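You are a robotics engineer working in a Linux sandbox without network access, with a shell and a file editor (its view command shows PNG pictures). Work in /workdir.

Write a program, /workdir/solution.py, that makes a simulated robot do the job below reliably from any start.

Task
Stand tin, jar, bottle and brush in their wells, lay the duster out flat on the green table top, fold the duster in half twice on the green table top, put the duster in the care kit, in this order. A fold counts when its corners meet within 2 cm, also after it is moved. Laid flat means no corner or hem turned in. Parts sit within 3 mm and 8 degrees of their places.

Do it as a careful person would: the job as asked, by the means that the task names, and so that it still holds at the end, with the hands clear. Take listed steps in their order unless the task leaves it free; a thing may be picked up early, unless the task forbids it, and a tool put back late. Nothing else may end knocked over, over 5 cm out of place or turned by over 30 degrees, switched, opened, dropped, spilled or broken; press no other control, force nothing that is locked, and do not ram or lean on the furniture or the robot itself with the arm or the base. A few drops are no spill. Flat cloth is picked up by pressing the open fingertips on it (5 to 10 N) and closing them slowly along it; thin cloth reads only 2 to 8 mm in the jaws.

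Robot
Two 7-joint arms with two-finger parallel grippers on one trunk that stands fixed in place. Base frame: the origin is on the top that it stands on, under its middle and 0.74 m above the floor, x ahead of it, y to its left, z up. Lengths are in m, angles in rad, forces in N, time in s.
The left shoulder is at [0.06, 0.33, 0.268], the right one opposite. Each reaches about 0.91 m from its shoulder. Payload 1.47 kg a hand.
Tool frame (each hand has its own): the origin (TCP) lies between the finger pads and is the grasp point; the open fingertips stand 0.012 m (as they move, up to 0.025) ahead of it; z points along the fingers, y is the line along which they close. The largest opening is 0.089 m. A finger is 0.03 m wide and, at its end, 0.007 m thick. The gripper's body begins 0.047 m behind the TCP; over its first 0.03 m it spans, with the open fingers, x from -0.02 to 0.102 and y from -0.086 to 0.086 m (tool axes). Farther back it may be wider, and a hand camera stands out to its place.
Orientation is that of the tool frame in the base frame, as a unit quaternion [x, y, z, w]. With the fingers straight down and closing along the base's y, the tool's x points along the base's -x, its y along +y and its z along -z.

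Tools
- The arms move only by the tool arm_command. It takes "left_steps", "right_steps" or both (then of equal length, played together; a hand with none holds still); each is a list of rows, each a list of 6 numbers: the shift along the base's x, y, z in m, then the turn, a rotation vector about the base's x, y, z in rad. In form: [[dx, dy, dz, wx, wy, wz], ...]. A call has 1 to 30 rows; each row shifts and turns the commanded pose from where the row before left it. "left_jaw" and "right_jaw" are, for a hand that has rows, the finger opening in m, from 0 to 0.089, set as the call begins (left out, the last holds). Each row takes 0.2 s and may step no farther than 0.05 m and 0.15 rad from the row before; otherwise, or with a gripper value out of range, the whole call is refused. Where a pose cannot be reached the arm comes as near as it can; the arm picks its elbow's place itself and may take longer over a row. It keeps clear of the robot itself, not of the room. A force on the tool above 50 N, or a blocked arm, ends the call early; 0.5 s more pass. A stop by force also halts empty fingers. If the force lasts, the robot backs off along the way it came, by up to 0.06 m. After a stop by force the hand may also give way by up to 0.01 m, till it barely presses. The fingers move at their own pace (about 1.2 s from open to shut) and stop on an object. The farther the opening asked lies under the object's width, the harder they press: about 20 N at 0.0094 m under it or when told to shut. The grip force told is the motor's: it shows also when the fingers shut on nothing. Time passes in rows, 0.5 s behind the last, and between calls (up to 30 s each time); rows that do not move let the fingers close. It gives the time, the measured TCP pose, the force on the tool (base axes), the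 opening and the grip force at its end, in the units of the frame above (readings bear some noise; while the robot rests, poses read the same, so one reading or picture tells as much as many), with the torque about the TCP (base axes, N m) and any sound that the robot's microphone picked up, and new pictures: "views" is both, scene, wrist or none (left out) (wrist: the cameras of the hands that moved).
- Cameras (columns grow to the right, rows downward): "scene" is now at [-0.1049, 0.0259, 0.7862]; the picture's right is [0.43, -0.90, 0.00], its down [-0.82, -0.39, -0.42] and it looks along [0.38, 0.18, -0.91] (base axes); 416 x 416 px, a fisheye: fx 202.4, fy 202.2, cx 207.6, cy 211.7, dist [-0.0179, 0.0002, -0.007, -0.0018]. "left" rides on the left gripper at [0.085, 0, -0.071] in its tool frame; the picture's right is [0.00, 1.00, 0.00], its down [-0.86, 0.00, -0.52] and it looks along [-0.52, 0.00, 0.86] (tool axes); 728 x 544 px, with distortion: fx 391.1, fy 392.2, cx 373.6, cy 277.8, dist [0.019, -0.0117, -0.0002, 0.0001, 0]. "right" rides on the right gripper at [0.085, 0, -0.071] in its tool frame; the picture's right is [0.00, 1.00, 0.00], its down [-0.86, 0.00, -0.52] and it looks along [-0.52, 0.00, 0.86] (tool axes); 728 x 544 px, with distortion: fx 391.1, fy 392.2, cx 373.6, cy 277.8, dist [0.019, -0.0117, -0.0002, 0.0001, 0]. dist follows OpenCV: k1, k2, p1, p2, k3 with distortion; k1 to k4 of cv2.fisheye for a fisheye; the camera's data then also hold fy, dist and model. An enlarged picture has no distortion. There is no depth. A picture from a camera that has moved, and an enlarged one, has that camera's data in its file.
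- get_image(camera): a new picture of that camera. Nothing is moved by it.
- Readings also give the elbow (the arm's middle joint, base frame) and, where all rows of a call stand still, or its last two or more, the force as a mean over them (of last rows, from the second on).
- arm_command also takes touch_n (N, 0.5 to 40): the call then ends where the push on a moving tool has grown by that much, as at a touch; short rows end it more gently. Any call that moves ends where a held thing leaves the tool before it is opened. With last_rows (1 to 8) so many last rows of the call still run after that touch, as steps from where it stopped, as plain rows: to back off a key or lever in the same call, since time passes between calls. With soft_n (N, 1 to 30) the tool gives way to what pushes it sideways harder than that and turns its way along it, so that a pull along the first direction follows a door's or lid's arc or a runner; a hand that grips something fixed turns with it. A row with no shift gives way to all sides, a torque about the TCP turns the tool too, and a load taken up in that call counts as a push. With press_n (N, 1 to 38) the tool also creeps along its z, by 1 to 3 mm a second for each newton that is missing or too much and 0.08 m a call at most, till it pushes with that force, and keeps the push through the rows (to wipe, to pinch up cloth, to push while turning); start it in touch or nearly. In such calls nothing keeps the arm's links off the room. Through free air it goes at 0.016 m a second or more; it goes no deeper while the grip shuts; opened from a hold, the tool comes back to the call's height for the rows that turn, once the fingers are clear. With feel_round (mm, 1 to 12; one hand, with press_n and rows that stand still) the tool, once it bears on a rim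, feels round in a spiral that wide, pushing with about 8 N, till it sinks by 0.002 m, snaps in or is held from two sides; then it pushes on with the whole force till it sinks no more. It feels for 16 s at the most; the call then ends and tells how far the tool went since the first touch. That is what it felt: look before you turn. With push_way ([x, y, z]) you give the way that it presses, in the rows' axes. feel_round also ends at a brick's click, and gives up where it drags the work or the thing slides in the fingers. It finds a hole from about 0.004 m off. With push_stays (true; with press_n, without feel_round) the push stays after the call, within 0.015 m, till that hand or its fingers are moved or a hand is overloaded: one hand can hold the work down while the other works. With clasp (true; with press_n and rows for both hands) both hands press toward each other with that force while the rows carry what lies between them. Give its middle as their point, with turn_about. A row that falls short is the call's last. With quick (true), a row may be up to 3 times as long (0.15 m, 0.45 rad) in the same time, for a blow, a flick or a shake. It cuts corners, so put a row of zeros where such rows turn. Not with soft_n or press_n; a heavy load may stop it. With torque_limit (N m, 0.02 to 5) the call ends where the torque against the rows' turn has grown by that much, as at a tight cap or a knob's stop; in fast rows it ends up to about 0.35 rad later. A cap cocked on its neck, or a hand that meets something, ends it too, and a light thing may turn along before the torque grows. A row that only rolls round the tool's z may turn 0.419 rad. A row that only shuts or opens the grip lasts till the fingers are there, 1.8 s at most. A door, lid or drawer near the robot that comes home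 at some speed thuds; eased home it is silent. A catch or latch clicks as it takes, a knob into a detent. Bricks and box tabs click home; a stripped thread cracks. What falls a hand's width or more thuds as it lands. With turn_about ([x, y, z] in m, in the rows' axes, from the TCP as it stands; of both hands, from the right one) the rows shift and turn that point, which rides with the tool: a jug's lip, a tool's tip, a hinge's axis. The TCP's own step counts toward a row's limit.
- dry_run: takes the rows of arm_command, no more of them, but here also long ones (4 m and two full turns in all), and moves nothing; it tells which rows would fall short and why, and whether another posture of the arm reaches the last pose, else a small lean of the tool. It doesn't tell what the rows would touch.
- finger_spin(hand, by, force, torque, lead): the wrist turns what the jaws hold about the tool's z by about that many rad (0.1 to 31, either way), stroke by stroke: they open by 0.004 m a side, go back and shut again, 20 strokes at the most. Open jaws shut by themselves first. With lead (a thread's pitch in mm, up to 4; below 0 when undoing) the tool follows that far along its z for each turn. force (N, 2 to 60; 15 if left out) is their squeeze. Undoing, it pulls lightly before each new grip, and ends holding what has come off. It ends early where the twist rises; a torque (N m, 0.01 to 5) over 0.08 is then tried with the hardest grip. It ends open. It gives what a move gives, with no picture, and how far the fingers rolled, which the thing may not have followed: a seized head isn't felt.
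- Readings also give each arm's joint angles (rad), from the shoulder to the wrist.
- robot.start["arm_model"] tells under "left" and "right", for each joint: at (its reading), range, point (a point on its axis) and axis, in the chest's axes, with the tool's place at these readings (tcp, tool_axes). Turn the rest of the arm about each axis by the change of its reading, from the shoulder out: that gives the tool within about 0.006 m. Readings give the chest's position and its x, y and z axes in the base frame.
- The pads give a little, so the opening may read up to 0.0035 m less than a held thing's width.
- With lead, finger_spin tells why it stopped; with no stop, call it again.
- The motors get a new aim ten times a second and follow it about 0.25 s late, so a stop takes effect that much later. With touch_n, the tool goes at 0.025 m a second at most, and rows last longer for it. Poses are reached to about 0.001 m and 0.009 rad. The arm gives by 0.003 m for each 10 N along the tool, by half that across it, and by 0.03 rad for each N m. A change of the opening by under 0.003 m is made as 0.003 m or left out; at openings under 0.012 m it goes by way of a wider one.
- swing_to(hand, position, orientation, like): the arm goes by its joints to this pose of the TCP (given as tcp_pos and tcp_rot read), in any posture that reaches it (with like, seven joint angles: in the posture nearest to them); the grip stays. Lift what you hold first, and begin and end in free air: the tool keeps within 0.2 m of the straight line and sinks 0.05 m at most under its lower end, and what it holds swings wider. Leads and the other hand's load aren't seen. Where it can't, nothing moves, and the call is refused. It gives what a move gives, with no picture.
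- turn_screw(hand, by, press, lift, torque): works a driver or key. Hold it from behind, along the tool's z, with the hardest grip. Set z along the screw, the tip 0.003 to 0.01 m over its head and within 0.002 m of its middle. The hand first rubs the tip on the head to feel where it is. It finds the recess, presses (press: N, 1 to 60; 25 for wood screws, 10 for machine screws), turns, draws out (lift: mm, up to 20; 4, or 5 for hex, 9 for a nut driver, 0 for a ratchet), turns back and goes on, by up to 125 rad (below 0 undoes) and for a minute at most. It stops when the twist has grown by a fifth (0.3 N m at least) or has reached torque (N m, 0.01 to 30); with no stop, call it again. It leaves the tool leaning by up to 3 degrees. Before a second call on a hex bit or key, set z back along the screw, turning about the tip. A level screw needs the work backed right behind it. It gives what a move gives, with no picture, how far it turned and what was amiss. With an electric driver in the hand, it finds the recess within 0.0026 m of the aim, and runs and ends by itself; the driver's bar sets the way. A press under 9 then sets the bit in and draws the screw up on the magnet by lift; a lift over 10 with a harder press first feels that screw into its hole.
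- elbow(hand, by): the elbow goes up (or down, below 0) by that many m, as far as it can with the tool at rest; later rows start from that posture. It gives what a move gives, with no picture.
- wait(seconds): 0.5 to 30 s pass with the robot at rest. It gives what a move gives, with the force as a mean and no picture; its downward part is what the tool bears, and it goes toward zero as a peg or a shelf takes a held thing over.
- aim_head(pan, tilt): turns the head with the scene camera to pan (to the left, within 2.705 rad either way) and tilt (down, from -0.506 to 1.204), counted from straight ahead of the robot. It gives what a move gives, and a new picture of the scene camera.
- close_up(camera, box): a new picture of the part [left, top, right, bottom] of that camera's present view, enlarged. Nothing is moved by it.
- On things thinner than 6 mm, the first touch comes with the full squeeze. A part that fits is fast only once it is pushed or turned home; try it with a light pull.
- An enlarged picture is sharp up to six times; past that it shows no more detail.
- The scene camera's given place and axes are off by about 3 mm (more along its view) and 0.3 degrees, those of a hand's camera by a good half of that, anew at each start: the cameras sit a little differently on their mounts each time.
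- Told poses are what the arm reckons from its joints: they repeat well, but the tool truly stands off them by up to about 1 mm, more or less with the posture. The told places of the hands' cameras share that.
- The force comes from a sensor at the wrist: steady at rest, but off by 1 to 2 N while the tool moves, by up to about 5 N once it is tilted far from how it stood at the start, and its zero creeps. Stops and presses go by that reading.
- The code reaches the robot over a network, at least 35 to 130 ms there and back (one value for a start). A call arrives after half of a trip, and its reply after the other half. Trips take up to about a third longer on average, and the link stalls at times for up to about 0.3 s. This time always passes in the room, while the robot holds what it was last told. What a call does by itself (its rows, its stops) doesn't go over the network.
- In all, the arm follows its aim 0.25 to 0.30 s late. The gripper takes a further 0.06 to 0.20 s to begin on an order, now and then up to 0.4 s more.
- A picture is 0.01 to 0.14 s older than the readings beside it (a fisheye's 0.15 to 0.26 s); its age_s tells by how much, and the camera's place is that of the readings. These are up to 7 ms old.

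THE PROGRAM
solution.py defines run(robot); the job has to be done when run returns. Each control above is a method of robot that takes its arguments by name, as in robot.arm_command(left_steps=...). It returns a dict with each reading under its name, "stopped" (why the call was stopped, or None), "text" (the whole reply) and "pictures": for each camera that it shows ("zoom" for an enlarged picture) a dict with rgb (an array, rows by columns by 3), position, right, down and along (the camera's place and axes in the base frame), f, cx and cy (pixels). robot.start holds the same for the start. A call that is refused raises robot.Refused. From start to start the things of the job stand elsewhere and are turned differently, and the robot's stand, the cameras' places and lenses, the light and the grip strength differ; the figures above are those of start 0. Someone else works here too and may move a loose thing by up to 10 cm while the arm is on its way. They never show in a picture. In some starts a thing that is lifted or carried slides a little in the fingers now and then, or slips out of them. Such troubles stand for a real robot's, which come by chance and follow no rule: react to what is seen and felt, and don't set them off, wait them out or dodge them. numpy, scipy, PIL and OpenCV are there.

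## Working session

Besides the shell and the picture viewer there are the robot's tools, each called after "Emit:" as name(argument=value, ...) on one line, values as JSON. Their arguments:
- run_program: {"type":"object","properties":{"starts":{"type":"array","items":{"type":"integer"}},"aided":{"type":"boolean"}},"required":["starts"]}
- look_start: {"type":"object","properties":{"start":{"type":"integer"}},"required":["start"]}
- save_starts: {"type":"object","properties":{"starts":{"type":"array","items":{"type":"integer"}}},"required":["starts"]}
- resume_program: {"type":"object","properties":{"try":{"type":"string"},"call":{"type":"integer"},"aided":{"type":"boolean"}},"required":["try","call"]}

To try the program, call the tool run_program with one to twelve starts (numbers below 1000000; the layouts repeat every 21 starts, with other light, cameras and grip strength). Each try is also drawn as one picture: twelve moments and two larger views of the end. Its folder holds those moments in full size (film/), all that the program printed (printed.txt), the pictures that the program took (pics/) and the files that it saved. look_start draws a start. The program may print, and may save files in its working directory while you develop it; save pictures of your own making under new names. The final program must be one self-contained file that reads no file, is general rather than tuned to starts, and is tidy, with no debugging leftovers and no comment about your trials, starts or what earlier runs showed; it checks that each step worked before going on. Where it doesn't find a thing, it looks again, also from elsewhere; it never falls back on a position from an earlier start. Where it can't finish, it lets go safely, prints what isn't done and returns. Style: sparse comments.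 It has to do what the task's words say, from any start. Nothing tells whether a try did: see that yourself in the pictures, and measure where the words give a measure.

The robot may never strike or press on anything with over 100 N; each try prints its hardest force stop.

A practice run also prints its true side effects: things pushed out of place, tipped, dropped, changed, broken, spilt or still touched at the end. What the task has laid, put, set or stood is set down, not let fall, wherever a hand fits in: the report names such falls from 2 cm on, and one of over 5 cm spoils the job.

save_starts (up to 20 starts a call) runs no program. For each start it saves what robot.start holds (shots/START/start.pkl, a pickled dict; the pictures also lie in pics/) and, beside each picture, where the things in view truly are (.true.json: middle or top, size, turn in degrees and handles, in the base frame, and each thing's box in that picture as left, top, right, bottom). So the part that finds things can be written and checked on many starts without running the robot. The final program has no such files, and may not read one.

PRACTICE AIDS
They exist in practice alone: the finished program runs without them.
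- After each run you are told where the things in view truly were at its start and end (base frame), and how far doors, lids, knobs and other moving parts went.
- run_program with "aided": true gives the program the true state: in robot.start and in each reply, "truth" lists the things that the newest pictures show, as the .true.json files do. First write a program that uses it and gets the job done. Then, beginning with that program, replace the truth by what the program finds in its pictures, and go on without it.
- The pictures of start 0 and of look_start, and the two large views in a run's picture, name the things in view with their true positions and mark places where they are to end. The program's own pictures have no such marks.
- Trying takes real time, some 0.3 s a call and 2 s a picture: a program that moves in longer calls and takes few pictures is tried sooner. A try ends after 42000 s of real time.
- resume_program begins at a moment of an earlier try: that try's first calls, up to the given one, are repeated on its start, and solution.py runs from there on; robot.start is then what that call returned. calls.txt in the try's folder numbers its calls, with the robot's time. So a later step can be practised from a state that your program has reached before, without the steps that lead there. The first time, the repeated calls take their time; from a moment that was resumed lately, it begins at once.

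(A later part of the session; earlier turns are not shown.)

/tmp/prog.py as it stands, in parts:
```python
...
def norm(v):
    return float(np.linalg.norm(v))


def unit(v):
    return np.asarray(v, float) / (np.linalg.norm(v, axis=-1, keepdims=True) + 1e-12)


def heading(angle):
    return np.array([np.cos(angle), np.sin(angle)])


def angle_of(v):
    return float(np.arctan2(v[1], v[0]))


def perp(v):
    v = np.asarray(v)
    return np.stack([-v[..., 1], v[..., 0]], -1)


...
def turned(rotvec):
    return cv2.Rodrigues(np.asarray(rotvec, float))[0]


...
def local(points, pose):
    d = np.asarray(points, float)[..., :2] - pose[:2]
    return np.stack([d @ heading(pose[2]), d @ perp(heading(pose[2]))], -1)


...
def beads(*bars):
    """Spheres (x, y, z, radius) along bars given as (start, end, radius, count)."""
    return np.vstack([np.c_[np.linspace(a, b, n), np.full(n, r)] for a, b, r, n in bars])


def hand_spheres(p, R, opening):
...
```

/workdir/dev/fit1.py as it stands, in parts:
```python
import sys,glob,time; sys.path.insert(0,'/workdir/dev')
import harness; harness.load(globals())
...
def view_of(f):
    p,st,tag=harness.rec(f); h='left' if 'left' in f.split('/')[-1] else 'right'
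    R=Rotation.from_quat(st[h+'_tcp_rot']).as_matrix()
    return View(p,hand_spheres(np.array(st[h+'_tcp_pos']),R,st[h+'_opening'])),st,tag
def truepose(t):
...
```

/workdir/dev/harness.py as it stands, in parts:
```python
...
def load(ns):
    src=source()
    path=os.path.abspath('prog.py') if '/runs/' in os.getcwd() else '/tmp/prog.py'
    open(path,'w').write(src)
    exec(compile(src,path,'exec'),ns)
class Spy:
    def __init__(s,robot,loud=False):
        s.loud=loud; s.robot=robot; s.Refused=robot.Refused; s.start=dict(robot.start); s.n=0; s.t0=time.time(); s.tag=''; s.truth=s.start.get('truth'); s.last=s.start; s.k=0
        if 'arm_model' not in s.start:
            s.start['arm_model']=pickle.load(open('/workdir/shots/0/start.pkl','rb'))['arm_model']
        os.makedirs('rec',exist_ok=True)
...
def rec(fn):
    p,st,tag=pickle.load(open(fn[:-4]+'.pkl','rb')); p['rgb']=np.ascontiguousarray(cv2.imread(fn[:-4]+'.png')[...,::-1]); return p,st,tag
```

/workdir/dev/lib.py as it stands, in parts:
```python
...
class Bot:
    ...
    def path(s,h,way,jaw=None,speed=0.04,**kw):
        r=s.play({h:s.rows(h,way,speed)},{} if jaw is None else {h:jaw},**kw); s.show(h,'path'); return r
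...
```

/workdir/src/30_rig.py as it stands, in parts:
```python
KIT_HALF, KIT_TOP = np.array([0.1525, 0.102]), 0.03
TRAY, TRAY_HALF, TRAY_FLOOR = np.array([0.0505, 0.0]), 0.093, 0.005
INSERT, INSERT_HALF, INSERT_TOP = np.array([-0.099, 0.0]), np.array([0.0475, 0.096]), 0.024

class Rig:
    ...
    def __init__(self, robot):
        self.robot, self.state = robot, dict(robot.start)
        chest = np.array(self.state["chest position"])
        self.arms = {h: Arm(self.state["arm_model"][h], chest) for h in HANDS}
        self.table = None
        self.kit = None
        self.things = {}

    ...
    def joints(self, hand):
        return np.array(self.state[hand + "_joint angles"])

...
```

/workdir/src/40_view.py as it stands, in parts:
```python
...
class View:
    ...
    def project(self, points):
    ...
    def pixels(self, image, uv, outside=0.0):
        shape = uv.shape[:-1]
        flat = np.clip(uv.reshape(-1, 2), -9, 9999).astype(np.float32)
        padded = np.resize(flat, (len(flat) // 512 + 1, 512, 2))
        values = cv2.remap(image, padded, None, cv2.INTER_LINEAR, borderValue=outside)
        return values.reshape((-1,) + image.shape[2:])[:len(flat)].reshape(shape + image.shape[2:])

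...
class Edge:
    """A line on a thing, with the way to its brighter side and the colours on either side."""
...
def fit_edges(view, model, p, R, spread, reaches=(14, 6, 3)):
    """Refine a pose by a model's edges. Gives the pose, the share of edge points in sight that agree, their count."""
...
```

```bash
cd /workdir; python - <<'E'
s=open('src/30_rig.py').read()
s=s.replace('''TRAY, TRAY_HALF, TRAY_FLOOR = np.array([0.0505, 0.0]), 0.093, 0.005
INSERT, INSERT_HALF, INSERT_TOP = np.array([-0.099, 0.0]), np.array([0.0475, 0.096]), 0.024''','''TRAY, TRAY_HALF, TRAY_FLOOR = np.array([0.0505, 0.0]), np.array([0.095, 0.095]), 0.005
INSERT, INSERT_HALF, INSERT_TOP = np.array([-0.0985, 0.0]), np.array([0.047, 0.095]), 0.024
WELL_FLOOR, WELL_PLAY = 0.012, 0.00075''')
open('src/30_rig.py','w').write(s)
s=open('src/40_view.py').read()
s=s.rstrip('\n')+'''


def plan_grid(centre, half, cell):
    steps = [np.arange(-round(h / cell), round(h / cell) + 1) * cell for h in np.broadcast_to(half, 2)]
    return np.stack(np.meshgrid(*steps, indexing="ij"), -1) + centre


def match(view, patches, size, yaws, grid, base=0.0, count=3):
    """The best places (score, x, y, yaw) for a pattern of patches, each given as (height, colour, outline test)."""
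    cell = grid[1, 0, 0] - grid[0, 0, 0]
    offsets, score = plan_grid(0.0, size, cell), np.ones((len(yaws),) + grid.shape[:2], np.float32)
    for z, colour, covers in patches:
        uv = view.project(at(grid, base + z))
        seen = view.pixels(view.colour("clear"), uv)
        hits = view.pixels(view.colour(colour), uv) * seen
        for k, yaw in enumerate(yaws):
            kernel = covers(local(offsets, np.array([0, 0, yaw]))).astype(np.float32)
            hit, shown = (cv2.filter2D(m, -1, kernel / kernel.sum(), borderType=cv2.BORDER_CONSTANT) for m in (hits, seen))
            score[k] *= np.maximum(hit, 0) / np.maximum(shown, 0.6)
    best, places = score.max(0), []
    for _ in range(count):
        i = np.unravel_index(best.argmax(), best.shape)
        places.append((float(best[i]), np.r_[grid[i], yaws[score[:, i[0], i[1]].argmax()]]))
        best[np.linalg.norm(grid - grid[i], axis=-1) < 0.025] = 0
    return places


'''
open('src/40_view.py','w').write(s)
E
cat > src/45_models.py <<'E'
# ---------------------------------------------------------------- the things, each in its own frame

def ring(radius, z, count=60):
    out = at(heading(np.linspace(0, 2 * np.pi, count, endpoint=False)).T, 0.0)
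    return radius * out + z * UP, out


def rounded_box(half, corner, z, spacing=0.002):
    centres = (np.array(half) - corner) * np.array([[1, 1], [-1, 1], [-1, -1], [1, -1]])
    points, normals = [], []
    for k, (centre, following) in enumerate(zip(centres, np.roll(centres, -1, 0))):
        out = heading((k + np.linspace(0, 1, 7)) * np.pi / 2).T
        run = np.linspace(centre, following, int(norm(centre - following) / spacing) + 2)[1:-1]
        points += [centre + corner * out, run + corner * out[-1]]
        normals += [out, np.tile(out[-1], (len(run), 1))]
    return at(np.vstack(points), z), at(np.vstack(normals), 0.0)


def facing(points, normals, eye, least=0.2):
    return (unit(at(eye - points, 0.0)) * normals).sum(1) > least


def annulus(inner, outer):
    return lambda p: np.abs(np.linalg.norm(p, axis=-1) - (inner + outer) / 2) <= (outer - inner) / 2


def box(half, centre=0.0):
    return lambda p: (np.abs(p - centre) <= half).all(-1)


def frame(half, width):
    return lambda p: box(np.add(half, width))(p) & ~box(half)(p)


def tin_edges(eye):
    return [Edge(*ring(0.0205, 0.0283), "label", "stroke")]


def jar_edges(eye):
    disc, out = ring(0.01717, 0.0423)
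    return [Edge(disc, -out, "yellow", "black")]


def bottle_edges(eye):
    edges = []
    for radius, z, way, dark in ((0.0171, 0.0163, -UP, "band"), (0.0171, 0.0499, UP, "band"), (0.0093, 0.0683, -UP, "black")):
        points, out = ring(radius, z)
        edges.append(Edge(points, way, "white", dark, facing(points, out, eye)))
    top, out = ring(0.0093, 0.0837, 30)
    edges.append(Edge(top, out, "not black", "black", ~facing(top, out, eye, -0.2)))
    for side in (-1, 1):
        out = at(heading(angle_of(eye) + side * np.arccos(0.0093 / max(norm(eye[:2]), 0.01))), 0.0)
        flank = 0.0093 * out + np.linspace(0.07, 0.082, 8)[:, None] * UP
        edges.append(Edge(flank, out, "not black", "black", norm(eye[:2]) > 0.03))
    return edges


def brush_edges(eye):
    top, out = rounded_box((0.0375, 0.017), 0.0084, 0.0358)
    low = at(top, 0.0183)
    return [Edge(top, -out, "wood", "not wood", ~facing(top, out, eye, -0.05)),
            Edge(low, UP - out, "wood", "not wood", facing(low, out, eye, 0.05))]


class Item:
    def __init__(self, name, width, length, height, well, tip, edges, patches, bars):
        self.name, self.width, self.length, self.height = name, width, length, height
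        self.well, self.tip, self.edges, self.patches = np.array(well), tip, edges, patches
        self.round, self.beads = width == length, beads(*bars)
        self.yaws = np.zeros(1) if self.round else np.arange(0, np.pi, np.pi / 18)

    def spheres(self, p, R):
        return np.c_[self.beads[:, :3] @ R.T + p, self.beads[:, 3]]


def hoop(radius, z, bead):
    return [(p, p, bead, 1) for p in ring(radius - bead, z, 10)[0]]


ITEMS = [
    Item("tin", 0.052, 0.052, 0.028, (-0.0865, -0.062), 0.017, tin_edges,
         [(0.028, "label", annulus(0, 0.022)), (0.028, "not label", annulus(0.029, 0.035))],
         hoop(0.026, 0.009, 0.009) + hoop(0.026, 0.02, 0.009) + [((0, 0, 0.014), (0, 0, 0.014), 0.014, 1)]),
    Item("jar", 0.041, 0.041, 0.042, (-0.0765, 0.064), 0.023, jar_edges,
         [(0.042, "yellow", annulus(0, 0.016)), (0.042, "not yellow", annulus(0.02, 0.026))],
         hoop(0.0205, 0.009, 0.009) + hoop(0.0205, 0.034, 0.009) + [((0, 0, 0.021), (0, 0, 0.021), 0.0205, 1)]),
    Item("bottle", 0.034, 0.034, 0.084, (-0.1225, 0.066), 0.033, bottle_edges,
         [(0.083, "black", annulus(0, 0.007)), (0.061, "white", annulus(0.011, 0.0155)),
          (0.058, "not white", annulus(0.021, 0.027))],
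         [((0, 0, 0.015), (0, 0, 0.051), 0.0175, 4), ((0, 0, 0.068), (0, 0, 0.076), 0.0105, 2)]),
    Item("brush", 0.034, 0.075, 0.036, (-0.0985, 0.001), 0.021, brush_edges,
         [(0.036, "wood", box((0.034, 0.014))), (0.03, "not wood", frame((0.042, 0.022), 0.008))],
         [((-0.029, y, z), (0.029, y, z), 0.0095, 6) for y in (-0.008, 0.008) for z in (0.009, 0.027)]),
]


def in_well(p, spare=0.0):
    return np.any([annulus(0, item.width / 2 + spare)(p - item.well) if item.round else
                   box((item.length / 2 + spare, item.width / 2 + spare), item.well)(p) for item in ITEMS], 0)


KIT_PATCHES = [(TRAY_FLOOR, "cream", box(TRAY_HALF - 0.012, TRAY)),
               (0.028, "leather", frame(KIT_HALF - 0.008, 0.009)),
               (0.028, "leather", box((0.004, 0.09), (-0.048, 0))),
               (INSERT_TOP, "cream", lambda p: box(INSERT_HALF - 0.004, INSERT)(p) & ~in_well(p, 0.002))]


def kit_edges(eye, filled=()):
    edges = []
    for item in (item for item in ITEMS if item.name not in filled):
        if item.round:
            (points, out), shown = ring(item.width / 2 + WELL_PLAY, INSERT_TOP, 48), True
        else:
            points, out = rounded_box(np.array([item.length, item.width]) / 2 + WELL_PLAY, 1e-4, INSERT_TOP, 0.003)
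            shown = np.abs(out).max(1) > 0.999
        edges.append(Edge(points + at(item.well, 0.0), out, "cream", "well", shown))
    for centre, half, floor in ((INSERT, INSERT_HALF, INSERT_TOP), (TRAY, TRAY_HALF, TRAY_FLOOR)):
        corners = centre + half * np.array([[-1, -1], [1, -1], [1, 1], [-1, 1]])
        for start, end in zip(corners, np.roll(corners, -1, 0)):
            inward = perp(unit(end - start))
            points = np.linspace(start, end, int(norm(end - start) / 0.004))[2:-2]
            edges.append(Edge(at(points, floor if (eye[:2] - start) @ inward > 0 else KIT_TOP), at(inward, 0.0),
                              "cream", "leather"))
    return edges


E
cat > dev/find1.py <<'E'
import sys; sys.path.insert(0,'/workdir/dev')
from fit1 import *
def blockers(st,model):
    out=[]
    for h in HANDS: out+=list(np.vstack(Arm(model[h],np.array(st['chest position'])).spheres(np.array(st[h+'_joint angles']),st[h+'_opening'])[:2]))+list(hand_spheres(np.array(st[h+'_tcp_pos']),Rotation.from_quat(st[h+'_tcp_rot']).as_matrix(),st[h+'_opening']))
    return out
model=pickle.load(open('shots/0/start.pkl','rb'))['arm_model']
res={}
for f in sorted(glob.glob('runs/008*/rec/*_right.png')):
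    p,st,tag=harness.rec(f)
    if tag not in sys.argv[1:]: continue
    v=View(p,blockers(st,model)); tr={t['name'].split()[-1]:t for t in st['truth'] if 'centre' in t}
    t0=time.time(); s=f[9:-10].replace('/rec','')
    c=match(v,KIT_PATCHES,0.19,np.arange(0,2*np.pi,np.pi/36),plan_grid([0.25,0],[0.4,0.56],0.005))
    if 'kit' in tr:
        k=c[0][1]; P,R,share,n=fit_edges(v,kit_edges,at(k,0),turned(k[2]*UP),[.01,.01,.003,.003,.003,.1])
        s+=f" kit {c[0][0]:.2f}/{c[1][0]:.2f} e={norm(k[:2]-tr['kit']['centre'][:2])*1000:.0f} {share:.2f} {n} e={norm(P[:2]-tr['kit']['centre'][:2])*1000:.0f}"
    for it in ITEMS:
        c=match(v,it.patches,0.06,it.yaws,plan_grid([0.25,0],[0.36,0.5],0.002)); k=c[0][1]
        P,R,share,n=fit_edges(v,it.edges,at(k,0),turned(k[2]*UP),[.005,.005,.003,.003,.003,.1],(5,3))
        s+=f" | {it.name[:2]} {c[0][0]:.2f}/{c[1][0]:.2f} e={norm(k[:2]-tr[it.name]['centre'][:2])*1000 if it.name in tr else -1:.0f} {share:.1f}"
    print(s,f"{time.time()-t0:.1f}s")
E
python dev/find1.py overview
```

```text
start1/004 kit 0.20/0.11 e=3 0.95 391 e=1 | ti 0.98/0.62 e=1 0.9 | ja 0.99/0.14 e=3 0.8 | bo 0.76/0.48 e=2 0.9 | br 0.64/0.56 e=9 0.5 2.8s
start1/007 kit 0.12/0.04 e=2 0.87 451 e=1 | ti 0.95/0.44 e=1 1.0 | ja 0.97/0.14 e=3 1.0 | bo 0.75/0.29 e=0 0.9 | br 0.59/0.55 e=443 0.2 2.8s
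start10/003 kit 0.12/0.04 e=2 0.77 213 e=1 | ti 0.98/0.41 e=2 0.8 | ja 0.99/0.15 e=2 0.8 | bo 0.76/0.47 e=3 0.7 | br 0.85/0.54 e=2 1.0 2.8s
start10/006 kit 0.10/0.04 e=5 0.68 353 e=1 | ti 0.95/0.41 e=2 1.0 | ja 0.71/0.13 e=5 1.0 | bo 0.75/0.10 e=1 0.7 | br 0.68/0.50 e=247 0.2 2.6s
start13/004 kit 0.14/0.04 e=2 0.97 296 e=1 | ti 0.92/0.64 e=3 1.0 | ja 0.98/0.13 e=1 1.0 | bo 0.76/0.49 e=4 0.9 | br 0.98/0.62 e=2 1.0 2.7s
start13/007 kit 0.22/0.05 e=7 0.83 434 e=1 | ti 0.85/0.64 e=4 0.8 | ja 0.96/0.12 e=1 1.0 | bo 0.25/0.22 e=258 0.0 | br 0.95/0.54 e=2 1.0 2.6s
start14/004 kit 0.17/0.05 e=3 0.97 346 e=1 | ti 0.93/0.64 e=0 0.8 | ja 0.97/0.12 e=1 0.9 | bo 0.76/0.46 e=1 0.8 | br 0.67/0.41 e=4 1.0 2.6s
start14/007 kit 0.10/0.04 e=6 0.82 426 e=0 | ti 0.84/0.60 e=2 1.0 | ja 0.96/0.13 e=1 1.0 | bo 0.69/0.12 e=4 0.7 | br 0.45/0.38 e=484 0.2 2.5s
start17/004 kit 0.25/0.08 e=4 0.93 359 e=3 | ti 0.95/0.55 e=5 1.0 | ja 0.98/0.14 e=3 0.8 | bo 0.74/0.48 e=3 0.9 | br 0.89/0.65 e=5 1.0 2.6s
start17/007 kit 0.18/0.05 e=1 0.86 447 e=3 | ti 0.94/0.55 e=5 1.0 | ja 0.97/0.17 e=3 1.0 | bo 0.75/0.22 e=5 0.8 | br 0.39/0.39 e=428 0.1 2.8s
start19/004 kit 0.12/0.06 e=6 0.83 430 e=1 | ti 0.96/0.59 e=3 1.0 | ja 0.98/0.14 e=1 1.0 | bo 0.77/0.49 e=4 0.8 | br 0.80/0.53 e=4 1.0 2.7s
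start19/007 kit 0.05/0.02 e=3 0.76 383 e=2 | ti 0.61/0.58 e=280 0.0 | ja 0.95/0.13 e=1 1.0 | bo 0.33/0.10 e=224 0.0 | br 0.50/0.47 e=508 0.1 2.7s
start20/004 kit 0.29/0.07 e=1 0.98 343 e=3 | ti 0.94/0.60 e=5 0.7 | ja 0.96/0.14 e=4 0.7 | bo 0.75/0.49 e=6 0.9 | br 0.97/0.59 e=7 1.0 2.8s
start20/007 kit 0.21/0.05 e=1 0.81 422 e=4 | ti 0.64/0.62 e=109 0.0 | ja 0.93/0.13 e=5 0.9 | bo 0.74/0.08 e=3 0.8 | br 0.55/0.53 e=9 1.0 2.7s
start29/003 kit 0.24/0.10 e=4 0.95 392 e=3 | ti 0.96/0.52 e=5 1.0 | ja 0.99/0.14 e=4 0.9 | bo 0.77/0.46 e=4 0.8 | br 0.92/0.56 e=4 1.0 2.7s
start29/006 kit 0.12/0.04 e=1 0.84 432 e=3 | ti 0.51/0.47 e=317 0.0 | ja 0.96/0.17 e=4 1.0 | bo 0.76/0.09 e=4 0.8 | br 0.45/0.40 e=410 0.1 2.7s
start3/002 kit 0.03/0.01 e=3 0.87 236 e=2 | ti 0.99/0.62 e=3 1.0 | ja 0.99/0.14 e=2 0.8 | bo 0.76/0.48 e=3 0.6 | br 0.99/0.62 e=3 1.0 2.7s
start3/005 kit 0.29/0.07 e=3 0.82 428 e=1 | ti 0.99/0.65 e=2 1.0 | ja 0.29/0.02 e=11 0.0 | bo 0.87/0.09 e=3 0.6 | br 0.99/0.60 e=5 1.0 2.6s
start4/003 kit 0.12/0.03 e=6 0.93 273 e=3 | ti 0.94/0.52 e=6 1.0 | ja 0.96/0.13 e=4 1.0 | bo 0.47/0.46 e=257 0.2 | br 0.83/0.62 e=8 1.0 2.5s
start4/006 kit 0.20/0.05 e=3 0.82 427 e=5 | ti 0.93/0.50 e=5 1.0 | ja 0.92/0.13 e=4 1.0 | bo 0.38/0.19 e=10 0.1 | br 0.65/0.64 e=282 0.2 2.5s
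start7/004 kit 0.10/0.04 e=5 0.84 207 e=2 | ti 0.90/0.63 e=4 1.0 | ja 0.96/0.14 e=3 1.0 | bo 0.76/0.51 e=2 0.6 | br 0.93/0.54 e=3 1.0 2.4s
start7/007 kit 0.08/0.02 e=7 0.72 374 e=1 | ti 0.86/0.61 e=4 1.0 | ja 0.88/0.14 e=2 0.8 | bo 0.84/0.11 e=2 0.5 | br 0.65/0.41 e=7 1.0 2.7s
start9/005 kit 0.09/0.03 e=1 0.91 283 e=3 | ti 0.97/0.51 e=2 1.0 | ja 0.98/0.13 e=1 0.9 | bo 0.76/0.46 e=4 0.8 | br 0.86/0.50 e=6 1.0 2.7s
start9/008 kit 0.15/0.04 e=4 0.80 417 e=3 | ti 0.96/0.60 e=4 1.0 | ja 0.13/0.02 e=13 0.0 | bo 0.29/0.09 e=12 0.0 | br 0.61/0.43 e=9 1.0 2.3s
```

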